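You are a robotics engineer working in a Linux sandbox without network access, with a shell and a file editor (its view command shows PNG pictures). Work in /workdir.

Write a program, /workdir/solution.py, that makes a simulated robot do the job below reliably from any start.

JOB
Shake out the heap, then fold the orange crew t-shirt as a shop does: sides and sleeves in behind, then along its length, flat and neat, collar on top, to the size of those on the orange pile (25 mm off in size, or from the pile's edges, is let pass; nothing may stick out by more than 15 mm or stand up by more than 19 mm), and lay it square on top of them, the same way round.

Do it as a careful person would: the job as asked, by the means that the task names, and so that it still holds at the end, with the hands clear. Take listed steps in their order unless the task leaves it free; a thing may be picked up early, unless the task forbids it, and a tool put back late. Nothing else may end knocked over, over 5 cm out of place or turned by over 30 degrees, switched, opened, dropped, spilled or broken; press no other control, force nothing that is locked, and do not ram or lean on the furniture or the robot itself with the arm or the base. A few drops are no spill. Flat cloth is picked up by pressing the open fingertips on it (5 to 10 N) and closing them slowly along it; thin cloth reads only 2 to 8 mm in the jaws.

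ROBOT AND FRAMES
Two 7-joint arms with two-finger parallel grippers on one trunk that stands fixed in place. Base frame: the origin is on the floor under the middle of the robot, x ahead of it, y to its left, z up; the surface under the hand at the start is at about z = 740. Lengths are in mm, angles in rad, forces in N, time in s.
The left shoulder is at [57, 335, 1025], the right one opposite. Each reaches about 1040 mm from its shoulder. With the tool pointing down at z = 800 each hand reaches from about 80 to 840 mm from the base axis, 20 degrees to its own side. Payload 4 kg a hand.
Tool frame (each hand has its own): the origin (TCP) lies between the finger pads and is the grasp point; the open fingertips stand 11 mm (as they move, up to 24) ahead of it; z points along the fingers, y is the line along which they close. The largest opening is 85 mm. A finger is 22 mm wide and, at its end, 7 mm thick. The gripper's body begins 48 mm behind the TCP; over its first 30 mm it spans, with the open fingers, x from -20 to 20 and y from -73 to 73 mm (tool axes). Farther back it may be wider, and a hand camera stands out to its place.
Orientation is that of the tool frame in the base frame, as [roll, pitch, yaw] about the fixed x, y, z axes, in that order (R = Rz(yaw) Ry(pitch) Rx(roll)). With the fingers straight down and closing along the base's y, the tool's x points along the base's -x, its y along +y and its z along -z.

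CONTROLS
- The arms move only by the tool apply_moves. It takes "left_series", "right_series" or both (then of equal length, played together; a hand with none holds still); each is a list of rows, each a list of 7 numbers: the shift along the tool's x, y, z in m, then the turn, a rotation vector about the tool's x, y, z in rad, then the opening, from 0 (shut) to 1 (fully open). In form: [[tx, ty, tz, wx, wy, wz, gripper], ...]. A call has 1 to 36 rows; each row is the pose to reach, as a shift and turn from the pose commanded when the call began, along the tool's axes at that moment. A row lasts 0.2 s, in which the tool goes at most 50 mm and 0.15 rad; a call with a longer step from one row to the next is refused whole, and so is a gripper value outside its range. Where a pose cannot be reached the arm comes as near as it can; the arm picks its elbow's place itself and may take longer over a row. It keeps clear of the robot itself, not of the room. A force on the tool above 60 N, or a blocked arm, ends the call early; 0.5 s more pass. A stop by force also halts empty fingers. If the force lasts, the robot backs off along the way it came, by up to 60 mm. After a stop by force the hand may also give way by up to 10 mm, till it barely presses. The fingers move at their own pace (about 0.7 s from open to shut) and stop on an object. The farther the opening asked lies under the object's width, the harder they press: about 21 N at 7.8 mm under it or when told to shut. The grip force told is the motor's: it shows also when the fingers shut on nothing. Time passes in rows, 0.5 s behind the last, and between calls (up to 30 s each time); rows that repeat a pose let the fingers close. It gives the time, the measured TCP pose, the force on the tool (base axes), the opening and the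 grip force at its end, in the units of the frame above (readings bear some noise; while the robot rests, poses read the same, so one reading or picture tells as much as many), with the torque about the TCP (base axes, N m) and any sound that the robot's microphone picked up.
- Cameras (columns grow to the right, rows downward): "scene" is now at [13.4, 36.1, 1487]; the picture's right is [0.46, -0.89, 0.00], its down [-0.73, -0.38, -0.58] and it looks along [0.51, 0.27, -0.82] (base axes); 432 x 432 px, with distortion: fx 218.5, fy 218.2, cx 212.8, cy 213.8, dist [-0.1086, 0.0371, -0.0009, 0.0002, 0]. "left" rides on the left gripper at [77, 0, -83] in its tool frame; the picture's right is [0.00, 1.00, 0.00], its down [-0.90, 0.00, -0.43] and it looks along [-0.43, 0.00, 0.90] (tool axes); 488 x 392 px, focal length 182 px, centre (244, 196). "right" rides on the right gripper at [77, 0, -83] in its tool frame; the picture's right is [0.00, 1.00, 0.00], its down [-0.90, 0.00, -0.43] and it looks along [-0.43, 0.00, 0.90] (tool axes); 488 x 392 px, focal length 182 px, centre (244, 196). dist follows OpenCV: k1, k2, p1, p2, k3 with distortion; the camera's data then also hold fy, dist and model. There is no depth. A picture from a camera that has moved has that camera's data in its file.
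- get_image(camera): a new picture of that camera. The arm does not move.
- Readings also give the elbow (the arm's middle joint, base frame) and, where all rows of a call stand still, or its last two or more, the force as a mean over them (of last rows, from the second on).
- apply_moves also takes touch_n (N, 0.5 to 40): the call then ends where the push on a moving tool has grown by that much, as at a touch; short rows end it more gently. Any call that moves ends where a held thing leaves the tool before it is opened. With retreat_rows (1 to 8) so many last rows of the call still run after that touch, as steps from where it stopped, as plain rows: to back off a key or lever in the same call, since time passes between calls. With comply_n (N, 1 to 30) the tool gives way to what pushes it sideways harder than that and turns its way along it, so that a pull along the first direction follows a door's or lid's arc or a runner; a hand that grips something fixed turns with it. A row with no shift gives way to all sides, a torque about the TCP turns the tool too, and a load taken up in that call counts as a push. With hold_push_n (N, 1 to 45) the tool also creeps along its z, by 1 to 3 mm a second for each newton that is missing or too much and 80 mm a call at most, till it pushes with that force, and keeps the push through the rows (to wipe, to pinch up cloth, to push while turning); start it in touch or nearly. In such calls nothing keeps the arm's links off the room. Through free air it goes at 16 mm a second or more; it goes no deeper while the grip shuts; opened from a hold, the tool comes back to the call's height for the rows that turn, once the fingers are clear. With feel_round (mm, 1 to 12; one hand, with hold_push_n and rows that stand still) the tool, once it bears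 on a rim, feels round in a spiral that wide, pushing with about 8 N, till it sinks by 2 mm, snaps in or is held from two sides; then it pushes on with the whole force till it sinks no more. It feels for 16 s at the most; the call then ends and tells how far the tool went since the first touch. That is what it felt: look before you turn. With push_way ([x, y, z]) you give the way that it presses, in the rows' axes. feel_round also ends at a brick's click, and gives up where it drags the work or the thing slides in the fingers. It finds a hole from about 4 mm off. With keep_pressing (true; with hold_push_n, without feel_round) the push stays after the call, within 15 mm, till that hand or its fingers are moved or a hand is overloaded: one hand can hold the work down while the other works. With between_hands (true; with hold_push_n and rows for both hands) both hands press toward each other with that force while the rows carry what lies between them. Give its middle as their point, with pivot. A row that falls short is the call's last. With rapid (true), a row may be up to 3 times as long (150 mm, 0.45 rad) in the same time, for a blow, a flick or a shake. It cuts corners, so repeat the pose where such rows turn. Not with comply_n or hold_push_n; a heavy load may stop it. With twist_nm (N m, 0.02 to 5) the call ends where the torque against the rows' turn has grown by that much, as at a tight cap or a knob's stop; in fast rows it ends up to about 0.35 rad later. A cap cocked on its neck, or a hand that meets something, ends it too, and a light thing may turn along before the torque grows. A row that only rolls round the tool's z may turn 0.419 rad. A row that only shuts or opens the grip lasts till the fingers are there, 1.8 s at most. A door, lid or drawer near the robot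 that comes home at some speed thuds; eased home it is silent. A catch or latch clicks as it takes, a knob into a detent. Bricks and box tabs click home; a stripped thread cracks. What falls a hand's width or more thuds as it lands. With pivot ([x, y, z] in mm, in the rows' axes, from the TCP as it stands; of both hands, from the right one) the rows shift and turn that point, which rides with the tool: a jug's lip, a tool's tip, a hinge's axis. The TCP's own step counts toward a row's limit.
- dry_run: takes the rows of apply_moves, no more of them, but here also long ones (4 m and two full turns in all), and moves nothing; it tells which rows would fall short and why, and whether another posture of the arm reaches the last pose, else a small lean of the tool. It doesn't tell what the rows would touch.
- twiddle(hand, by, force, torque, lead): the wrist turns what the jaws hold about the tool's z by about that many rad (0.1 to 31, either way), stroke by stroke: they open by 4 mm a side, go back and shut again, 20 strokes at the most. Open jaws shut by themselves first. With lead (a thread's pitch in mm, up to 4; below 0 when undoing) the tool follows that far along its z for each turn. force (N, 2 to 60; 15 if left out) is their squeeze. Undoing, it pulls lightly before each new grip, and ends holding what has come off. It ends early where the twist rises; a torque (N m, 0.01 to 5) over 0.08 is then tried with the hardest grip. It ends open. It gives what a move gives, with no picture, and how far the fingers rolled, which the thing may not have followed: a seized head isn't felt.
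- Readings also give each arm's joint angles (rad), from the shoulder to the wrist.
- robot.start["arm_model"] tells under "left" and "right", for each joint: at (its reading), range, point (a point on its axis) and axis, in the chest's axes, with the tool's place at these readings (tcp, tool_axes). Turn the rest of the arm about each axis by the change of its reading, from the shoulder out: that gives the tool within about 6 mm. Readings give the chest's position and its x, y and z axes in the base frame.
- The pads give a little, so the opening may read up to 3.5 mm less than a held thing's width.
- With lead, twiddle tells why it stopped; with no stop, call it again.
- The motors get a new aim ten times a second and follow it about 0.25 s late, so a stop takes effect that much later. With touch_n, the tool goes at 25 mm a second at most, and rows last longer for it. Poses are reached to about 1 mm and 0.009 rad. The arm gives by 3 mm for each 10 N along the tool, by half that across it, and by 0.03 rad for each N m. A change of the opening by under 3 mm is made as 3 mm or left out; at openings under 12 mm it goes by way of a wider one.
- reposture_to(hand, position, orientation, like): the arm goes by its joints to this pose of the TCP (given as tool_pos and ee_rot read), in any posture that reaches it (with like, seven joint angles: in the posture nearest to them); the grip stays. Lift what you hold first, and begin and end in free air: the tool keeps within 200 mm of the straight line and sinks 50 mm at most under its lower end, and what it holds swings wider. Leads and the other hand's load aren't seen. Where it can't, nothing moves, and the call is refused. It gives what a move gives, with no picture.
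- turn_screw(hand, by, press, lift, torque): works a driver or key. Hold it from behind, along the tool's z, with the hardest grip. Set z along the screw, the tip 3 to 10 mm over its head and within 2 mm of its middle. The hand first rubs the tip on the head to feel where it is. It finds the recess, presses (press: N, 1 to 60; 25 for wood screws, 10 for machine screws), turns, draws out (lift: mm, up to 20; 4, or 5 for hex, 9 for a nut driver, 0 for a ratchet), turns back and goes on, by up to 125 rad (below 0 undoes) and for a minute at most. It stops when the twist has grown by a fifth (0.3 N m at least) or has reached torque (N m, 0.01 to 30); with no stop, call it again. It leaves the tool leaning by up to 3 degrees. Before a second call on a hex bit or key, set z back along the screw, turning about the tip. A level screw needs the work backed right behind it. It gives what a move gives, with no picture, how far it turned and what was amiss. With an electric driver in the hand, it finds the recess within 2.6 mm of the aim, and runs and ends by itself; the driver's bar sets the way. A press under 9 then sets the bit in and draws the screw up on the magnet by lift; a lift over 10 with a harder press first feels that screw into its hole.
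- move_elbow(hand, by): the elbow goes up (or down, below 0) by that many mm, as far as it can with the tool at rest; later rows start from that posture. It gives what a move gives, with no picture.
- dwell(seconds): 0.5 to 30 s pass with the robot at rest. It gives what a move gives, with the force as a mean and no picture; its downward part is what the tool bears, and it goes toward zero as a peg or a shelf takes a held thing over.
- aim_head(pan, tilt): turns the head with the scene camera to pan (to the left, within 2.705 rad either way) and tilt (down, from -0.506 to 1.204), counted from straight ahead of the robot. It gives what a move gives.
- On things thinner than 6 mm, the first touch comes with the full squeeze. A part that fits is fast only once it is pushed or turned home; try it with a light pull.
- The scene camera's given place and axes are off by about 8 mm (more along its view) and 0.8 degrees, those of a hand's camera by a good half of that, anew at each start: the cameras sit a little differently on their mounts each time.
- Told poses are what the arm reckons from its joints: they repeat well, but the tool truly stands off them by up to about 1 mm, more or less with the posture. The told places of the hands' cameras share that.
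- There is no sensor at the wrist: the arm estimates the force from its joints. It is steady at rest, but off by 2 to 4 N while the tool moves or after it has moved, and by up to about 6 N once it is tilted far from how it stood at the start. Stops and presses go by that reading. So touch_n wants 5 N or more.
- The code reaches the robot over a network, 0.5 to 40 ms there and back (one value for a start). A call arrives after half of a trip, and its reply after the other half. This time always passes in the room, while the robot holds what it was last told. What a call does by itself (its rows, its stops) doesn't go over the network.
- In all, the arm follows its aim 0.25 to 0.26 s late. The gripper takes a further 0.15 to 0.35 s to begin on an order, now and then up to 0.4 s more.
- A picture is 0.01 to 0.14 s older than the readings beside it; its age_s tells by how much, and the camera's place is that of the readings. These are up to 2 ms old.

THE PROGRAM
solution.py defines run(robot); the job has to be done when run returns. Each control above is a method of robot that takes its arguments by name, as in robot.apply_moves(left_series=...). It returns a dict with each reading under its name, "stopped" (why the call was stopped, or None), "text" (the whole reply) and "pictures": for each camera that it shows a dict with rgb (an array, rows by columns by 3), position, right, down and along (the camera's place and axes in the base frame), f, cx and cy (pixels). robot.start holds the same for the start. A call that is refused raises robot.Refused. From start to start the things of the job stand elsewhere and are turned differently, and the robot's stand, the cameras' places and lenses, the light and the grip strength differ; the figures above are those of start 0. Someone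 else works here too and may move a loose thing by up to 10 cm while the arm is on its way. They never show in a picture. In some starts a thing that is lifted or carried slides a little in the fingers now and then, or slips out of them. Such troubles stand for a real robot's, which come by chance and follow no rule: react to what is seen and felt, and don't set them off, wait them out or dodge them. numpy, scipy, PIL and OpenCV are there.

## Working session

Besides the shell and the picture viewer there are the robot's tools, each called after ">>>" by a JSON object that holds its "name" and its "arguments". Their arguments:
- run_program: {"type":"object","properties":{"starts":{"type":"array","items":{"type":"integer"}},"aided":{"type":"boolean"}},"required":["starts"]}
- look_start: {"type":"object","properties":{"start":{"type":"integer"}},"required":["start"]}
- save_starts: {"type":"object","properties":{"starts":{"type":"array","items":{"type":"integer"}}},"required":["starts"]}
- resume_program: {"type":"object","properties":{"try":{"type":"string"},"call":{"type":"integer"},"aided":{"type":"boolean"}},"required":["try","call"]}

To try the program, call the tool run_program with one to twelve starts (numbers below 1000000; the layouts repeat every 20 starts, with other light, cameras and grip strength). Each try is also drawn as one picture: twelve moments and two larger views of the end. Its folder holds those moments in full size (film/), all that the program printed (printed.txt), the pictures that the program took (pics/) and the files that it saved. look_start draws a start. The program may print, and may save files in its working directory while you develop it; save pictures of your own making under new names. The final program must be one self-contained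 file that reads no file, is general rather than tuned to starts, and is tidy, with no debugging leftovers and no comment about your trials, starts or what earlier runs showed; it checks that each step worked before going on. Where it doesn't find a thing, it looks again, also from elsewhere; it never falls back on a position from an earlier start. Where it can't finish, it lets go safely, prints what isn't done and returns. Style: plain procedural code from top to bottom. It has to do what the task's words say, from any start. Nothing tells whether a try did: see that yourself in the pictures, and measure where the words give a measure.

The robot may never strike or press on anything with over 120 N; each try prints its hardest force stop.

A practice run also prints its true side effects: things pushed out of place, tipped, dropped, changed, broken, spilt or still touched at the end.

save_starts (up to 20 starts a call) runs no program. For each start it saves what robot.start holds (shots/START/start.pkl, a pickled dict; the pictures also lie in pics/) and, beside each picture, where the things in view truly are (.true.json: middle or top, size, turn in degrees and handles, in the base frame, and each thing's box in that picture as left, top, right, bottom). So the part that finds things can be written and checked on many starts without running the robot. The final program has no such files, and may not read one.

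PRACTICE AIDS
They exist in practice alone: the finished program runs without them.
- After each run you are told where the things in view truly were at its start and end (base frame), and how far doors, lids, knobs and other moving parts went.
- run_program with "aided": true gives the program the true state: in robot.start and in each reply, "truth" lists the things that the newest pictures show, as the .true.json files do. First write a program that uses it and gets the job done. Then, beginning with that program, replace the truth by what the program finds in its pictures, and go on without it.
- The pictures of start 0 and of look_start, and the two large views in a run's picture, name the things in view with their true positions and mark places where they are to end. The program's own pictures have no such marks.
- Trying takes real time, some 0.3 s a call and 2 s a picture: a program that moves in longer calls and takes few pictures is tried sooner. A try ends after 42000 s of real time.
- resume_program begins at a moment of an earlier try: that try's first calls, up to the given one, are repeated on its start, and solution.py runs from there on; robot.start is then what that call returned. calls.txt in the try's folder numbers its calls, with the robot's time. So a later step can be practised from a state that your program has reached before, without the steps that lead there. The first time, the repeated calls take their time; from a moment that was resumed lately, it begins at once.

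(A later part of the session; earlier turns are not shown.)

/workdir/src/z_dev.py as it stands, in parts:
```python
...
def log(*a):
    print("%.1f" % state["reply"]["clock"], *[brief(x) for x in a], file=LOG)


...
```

View /workdir/view/o1.png

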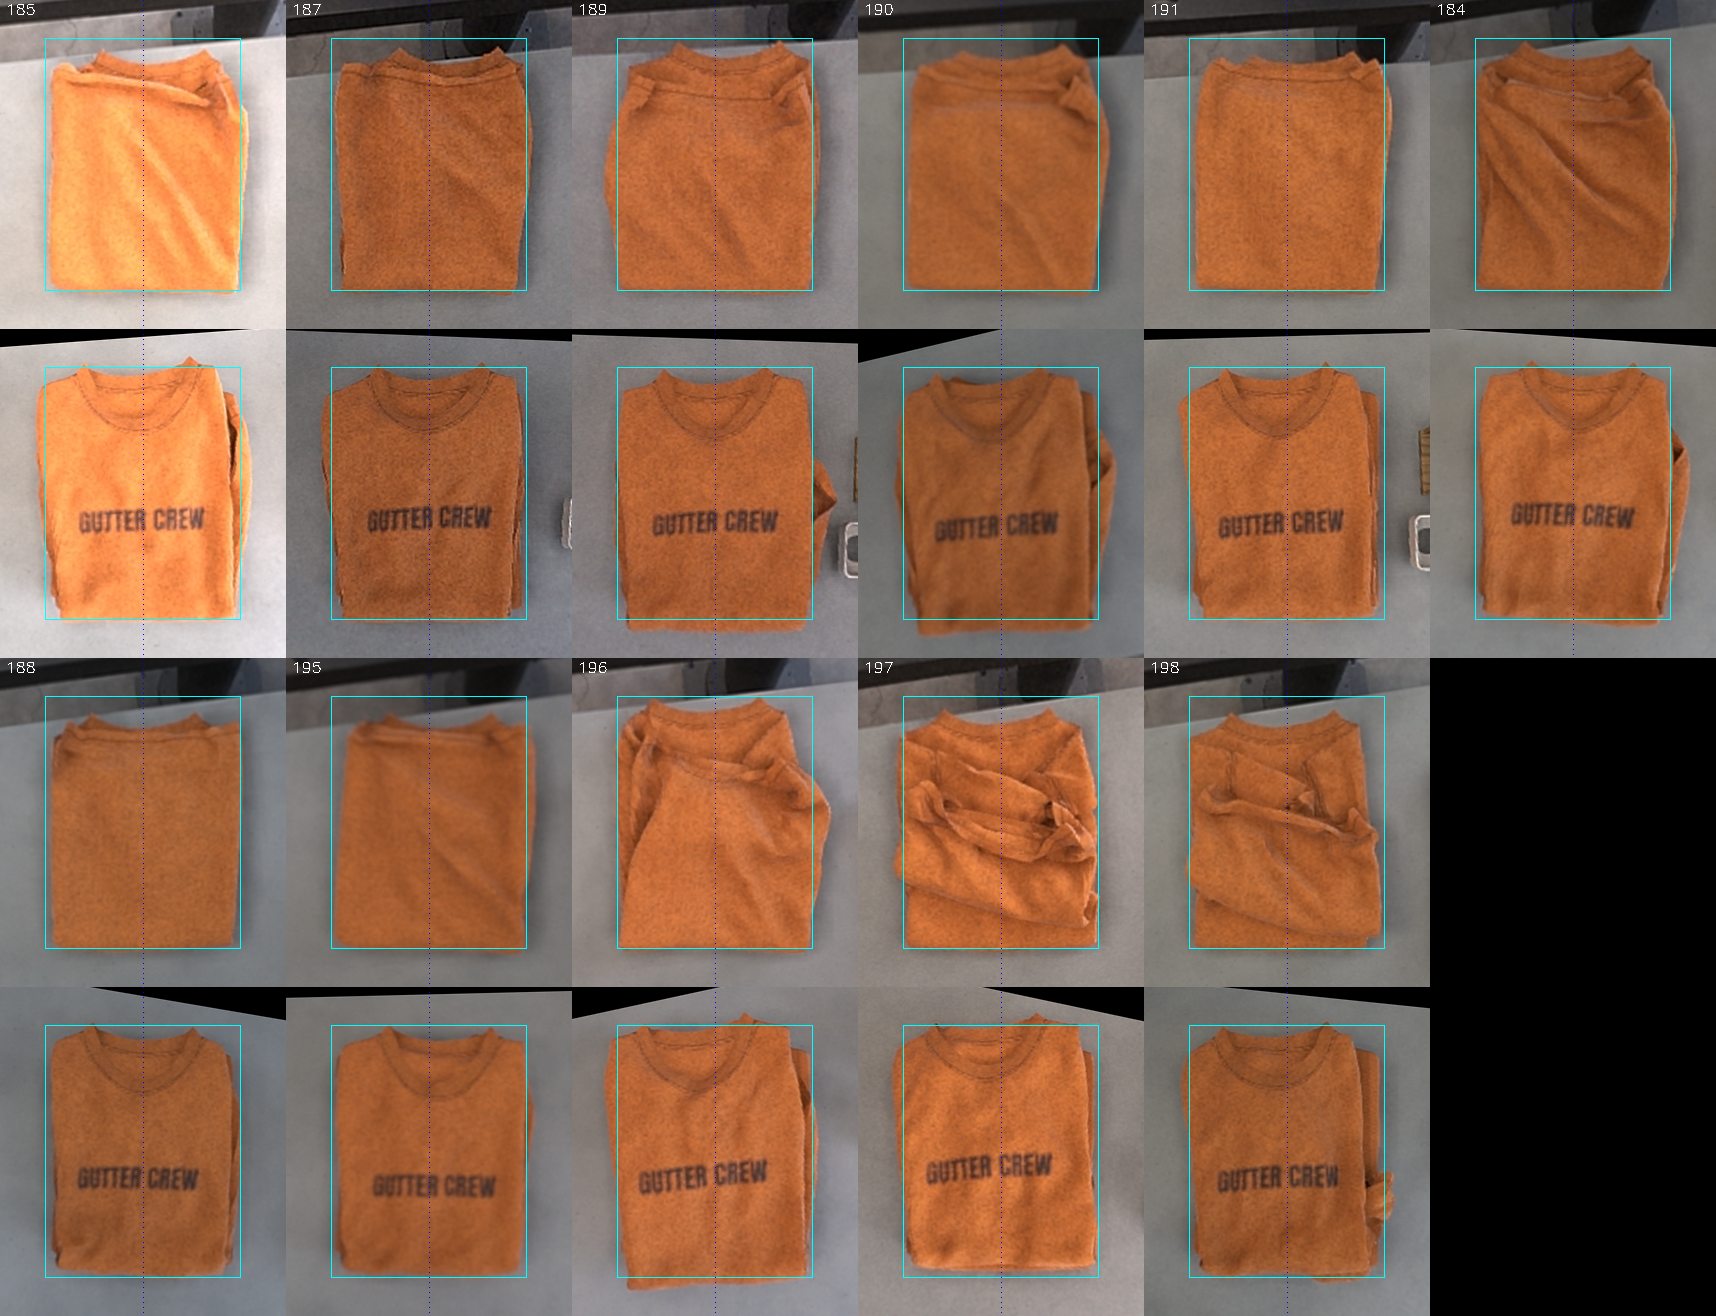

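```bash
cd /workdir && cat tools/crop.py; python3 tools/crop.py h1 6 "^lift_onto" scene 0 200 390 50 290 1.5 runs/016_start{185,187,189,190,191,184,188,195,196,197,198}; python3 tools/crop.py h2 6 "swing_over<fold_over" scene -1 100 300 200 400 1.4 runs/016_start{185,187,189,190,191,184,188,195,196,197,198}
```

```text
"""crop.py NAME COLS WHO CAM IDX c0 c1 r0 r1 scale DIR... : raw crops"""
import sys,re,os; sys.path[:0]=['/workdir/tools']
import numpy as np, cv2, vz
from stage import pics
n,c,who,cam,idx=sys.argv[1],int(sys.argv[2]),sys.argv[3],sys.argv[4],int(sys.argv[5]); c0,c1,r0,r1=map(int,sys.argv[6:10]); s=float(sys.argv[10]); ims=[]
for d in sys.argv[11:]:
    if not os.path.exists(d+'/film.png'): continue
    f=[f for f,w,l in pics(d) if re.search(who,w) and f.endswith(cam+'.png')]
    if not -len(f)<=idx<len(f): continue
    f=f[idx]; im=cv2.resize(vz.load(f)['rgb'][r0:r1,c0:c1],None,fx=s,fy=s,interpolation=cv2.INTER_CUBIC)
    cv2.putText(im,f.split('start')[-1].replace('/pics',''),(4,14),0,.5,(255,255,0)); ims.append(im)
while len(ims)%c: ims.append(ims[0]*0)
vz.save(np.vstack([np.hstack(ims[i:i+c]) for i in range(0,len(ims),c)]),n)
```

View /workdir/view/h1.png

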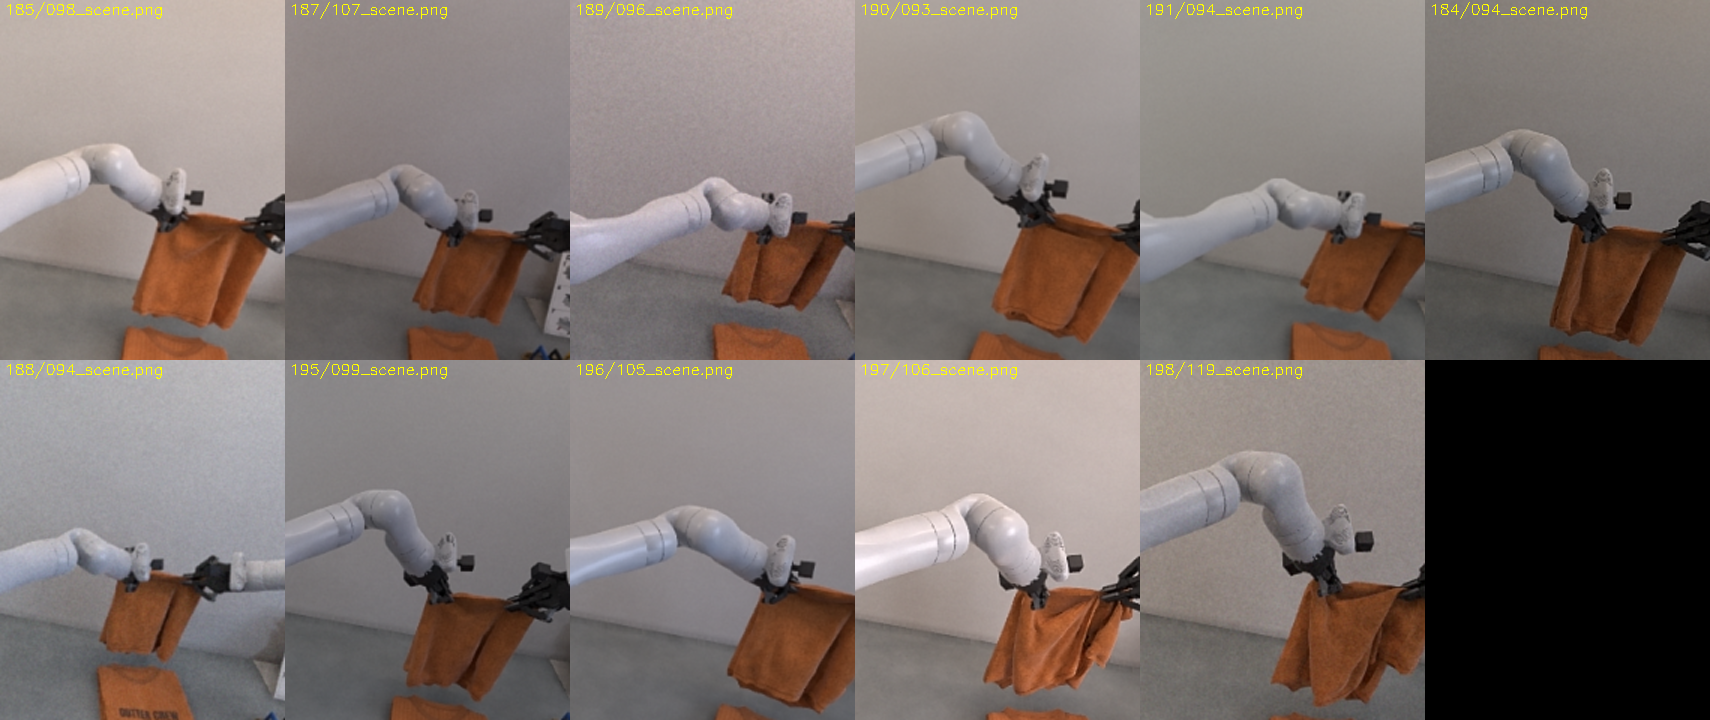

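```bash
cd /workdir && grep -h "VARIANT = " old/b01[345]/z_dev.py; ls runs | grep -E "01[34]_" | tr '\n' ' '; python3 tools/crop.py h1 7 "^lift_onto" scene 0 215 385 110 300 1.45 runs/014_start{160,161,162,163,164,166,167,168,169,170} runs/015_start{174,180,183,172,178,173,176,179,182}; sed -i 's/if not i or not any(. END . in l for l in L): continue/if not i: continue/; s/f1=\[f for f,w,_ in P if .picture_from_above<overhang. in w\]\[-1\]/f1=[f for f,w,_ in P if re.search("overhang|bumps_on|finale",w) and f.endswith("right.png")]\n    if not f1: continue\n    f1=f1[-1]/' tools/overlay.py; N=7 python3 tools/overlay.py o2 runs/014_start{160,161,162,163,164,166,167,168,169,170} runs/015_start{174,180,182}
```

```text
VARIANT = dict(flapv=(17, 24)[K // 6], sleeve=(305, 330)[K % 2], turn=(-0.2, -0.8)[K // 2 % 2], hemturn=(1.6, 2.3)[(K + K // 4) % 2],
VARIANT = dict(flap=(5.25, 5.9)[K % 2], taper=(-34, -52)[K // 2 % 2], hemin=(14, 22)[(K + K // 4) % 2], inset=(17, 27)[K // 3 % 2], pat=(15, 10)[K // 6])
VARIANT = dict(inset=(42, 56, 70)[K % 3], lean=(0.35, 0.5, 0.65)[K % 3], rise=(400, 28)[K // 3 % 2], taper=(-30, -55)[K // 6])
013_start148 013_start149 013_start150 013_start151 013_start152 013_start153 013_start154 013_start155 013_start156 013_start157 013_start158 013_start159 014_start160 014_start161 014_start162 014_start163 014_start164 014_start165 014_start166 014_start167 014_start168 014_start169 014_start170 014_start171 
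```

View /workdir/view/h1.png

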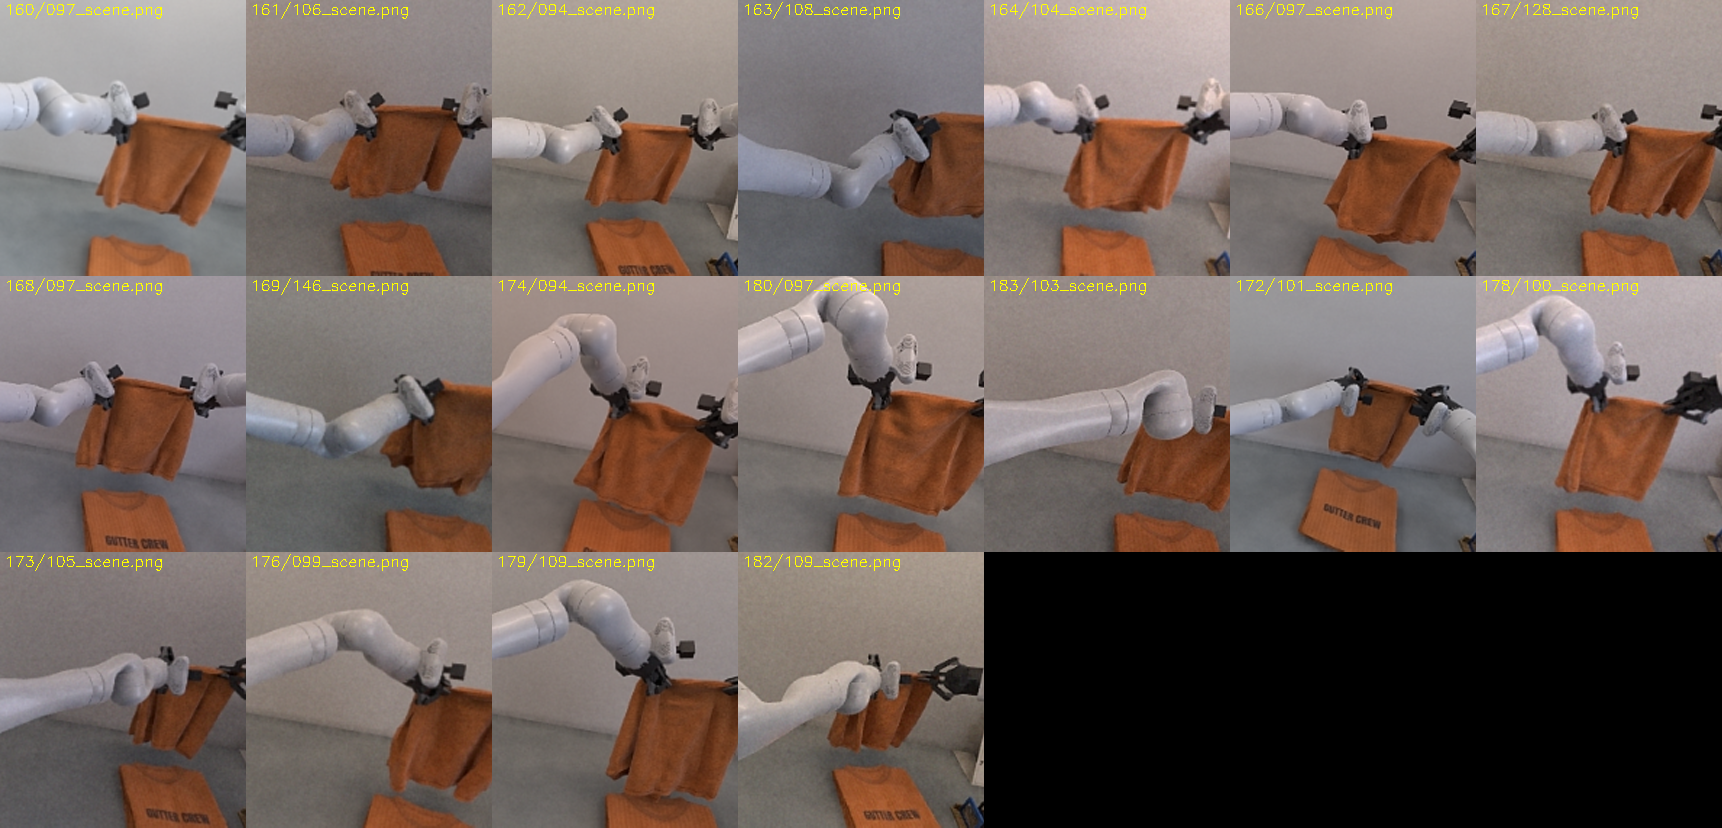

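View /workdir/view/o2.png

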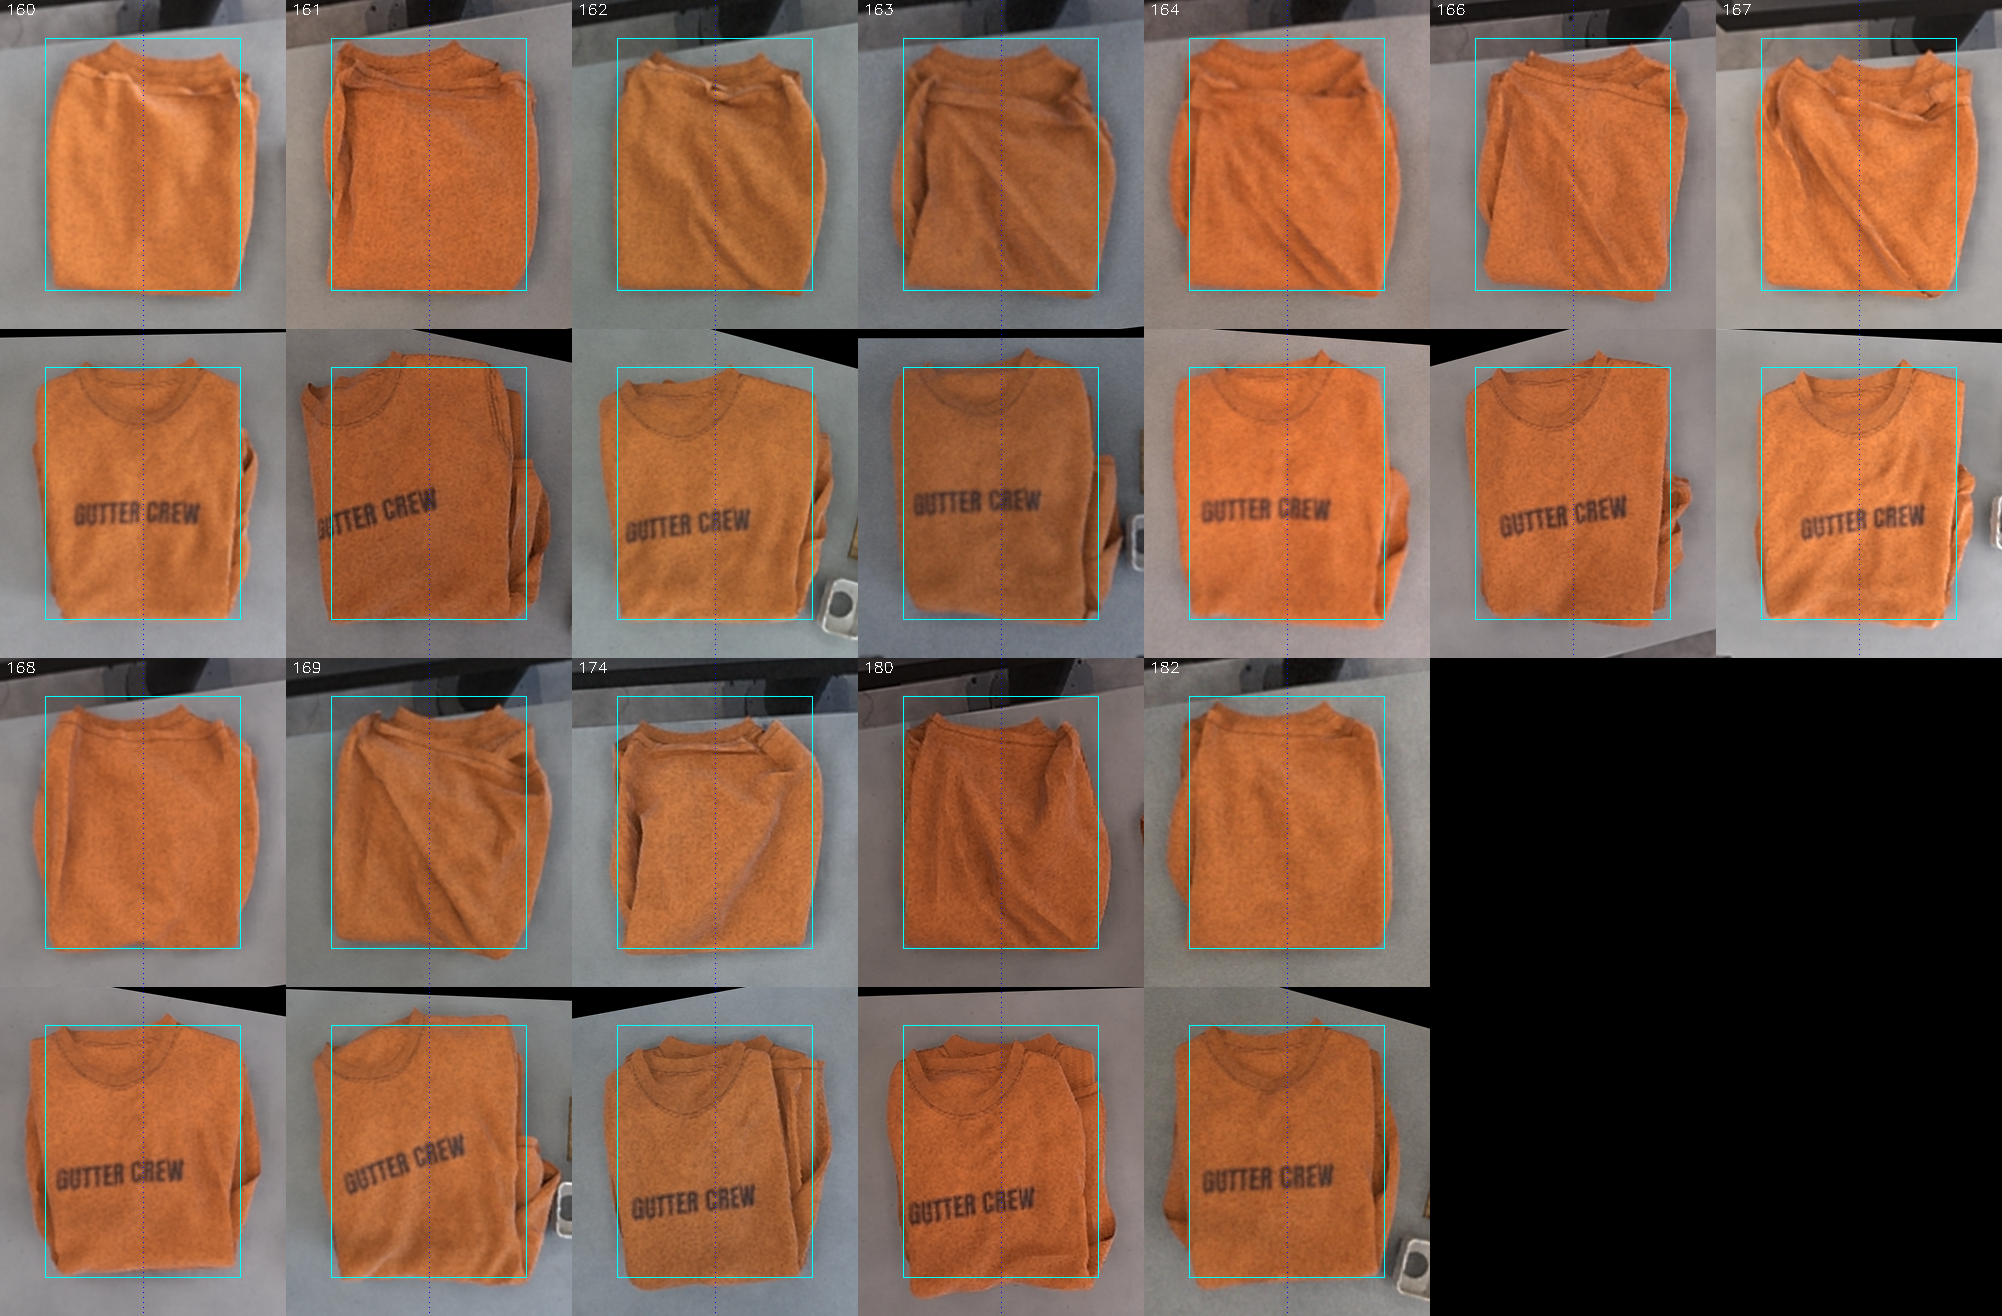

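```bash
cd /workdir && cat > tools/flaps.py <<'E'
import re,glob,sys
for d in sys.argv[1:]:
    try: L=open(d+'/log.txt').read().split('\n')
    except: continue
    for i,l in enumerate(L):
        if ' flap ' in l:
            out=[d[5:],l.split(' flap ')[1]]
            k=i+1
            while k<len(L) and 'swing_over' not in L[k] and 'SETBACK' not in L[k]:
                if ' pinch ' in L[k]: out.append('||')
                if 'press_and_shut' in L[k]:
                    m=re.search(r'\| l \[.*?,(\d+)\] F\[.*?, .*?, (-?\d+)\] w([\d.]+)',L[k])
                    out.append('z%s F%s w%s'%m.groups() if m else '?')
                k+=1
            f=[x for x in L[k:] if ' follow ' in x][:1]
            w=[re.search(r' w([\d.]+)',x).group(1) for x in L[k:k+12] if 'swing_over' in x]
            h=[j for j,x in enumerate(L) if ' hem ' in x]
            hw=[re.findall(r' w([\d.]+)',x) for x in L[h[0]:h[0]+9] if 'press_and' in x][2:] if h else ''
            print(*out, '=>', w, f[0].split(' follow ')[1] if f else '', 'hem', hw)
E
python3 tools/flaps.py runs/016_*; python3 tools/stage.py s1 6 "look<fold" left 0 200 1000 20 640 2.2 746 runs/016_start{185,187,189,190,191,186,184,188,195,196,197,198};  python3 tools/stage.py s2 6 "look<fold" left 1 200 1000 20 480 1.7 748 runs/016_start{185,187,189,190,191,186,184,188,195,196,197,198}
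```

```text
016_start184 214 479 || z771 F0 w25.2 z770 F1 w3.9 z794 F0 w3.9 => ['3.6', '3.6'] [-3.12,-7.26,-0.64] 38 48 143 hem [['3.9', '6.8']]
016_start185 226 479 || z771 F2 w25.2 z771 F-1 w0.0 z796 F-3 w0.0 || z771 F0 w30.9 z769 F0 w2.4 z794 F-2 w2.4 => ['2.4', '2.4', '2.4'] [-3.60,-2.89,-0.70] 24 34 142 hem [['2.1', '4.5']]
016_start186 223 494 || z772 F0 w25.2 z772 F0 w0.0 z797 F0 w0.0 || z772 F2 w30.8 z771 F2 w1.6 z797 F2 w1.6 || z770 F0 w37.6 z770 F0 w2.8 z796 F0 w2.4 => ['2.4', '2.0', '2.0'] [-3.88,-2.63,-0.19] 20 31 154 hem [['1.6', '2.4']]
016_start187 224 475 || z772 F1 w24.7 z771 F1 w0.0 z797 F0 w0.0 || z772 F0 w30.8 z771 F0 w4.2 z795 F0 w3.0 => ['3.0', '3.0', '3.0'] [-0.61,-5.93,-0.47] 23 40 140 hem [['6.8', '3.4']]
016_start188 218 491 || z773 F1 w25.2 z772 F1 w2.1 z797 F-1 w2.1 => ['2.1', '2.1', '2.1'] [-0.08,-6.75,-0.55] 31 44 143 hem [['2.3', '6.3']]
016_start189 230 489 || z772 F2 w24.7 z771 F2 w2.4 z796 F0 w2.4 => ['2.4', '2.4', '2.4'] [-2.80,-5.15,-0.36] 29 35 140 hem [['3.1', '4.8']]
016_start190 234 488 || z772 F1 w24.8 z771 F2 w2.1 z796 F1 w2.1 => ['2.1', '2.1', '2.1'] [-0.81,-3.71,-0.35] 28 36 141 hem [['2.3', '4.4']]
016_start191 226 480 || z772 F-1 w25.3 z770 F-1 w2.3 z795 F-1 w2.3 => ['2.3', '2.3'] [-1.11,-3.30,-0.46] 29 37 144 hem [['2.3', '4.8']]
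016_start195 217 491 || z769 F2 w25.5 z770 F1 w0.0 z795 F-1 w0.0 || z770 F2 w30.8 z769 F2 w4.9 z794 F0 w3.8 => ['3.5', '3.5'] [-0.50,-9,-0.54] 31 47 146 hem [['3.8', '8.0']]
016_start196 207 466 || z772 F0 w25.2 z771 F0 w1.1 z796 F-1 w1.1 || z772 F0 w30.5 z772 F0 w2.8 z796 F-1 w2.8 => ['2.8', '2.8'] [-0.56,-10,-0.71] 28 46 141 hem [['3.9', '3.9']]
016_start197 207 483 || z770 F0 w24.8 z769 F3 w3.6 z794 F-1 w3.6 => ['3.6', '3.6'] [-1.05,-7.84,-0.53] 36 47 143 hem [['3.6', '5.6'], ['3.6', '5.3']]
016_start198 211 476 || z771 F1 w24.8 z771 F3 w1.4 z795 F2 w1.4 || z771 F0 w31.0 z770 F5 w4.0 z795 F1 w4.0 || z771 F-1 w24.8 z770 F1 w3.2 z795 F1 w3.2 => ['3.2', '3.2', '3.2'] [-0.55,-9,-0.50] 27 49 144 hem [['4.0', '3.2']]
```

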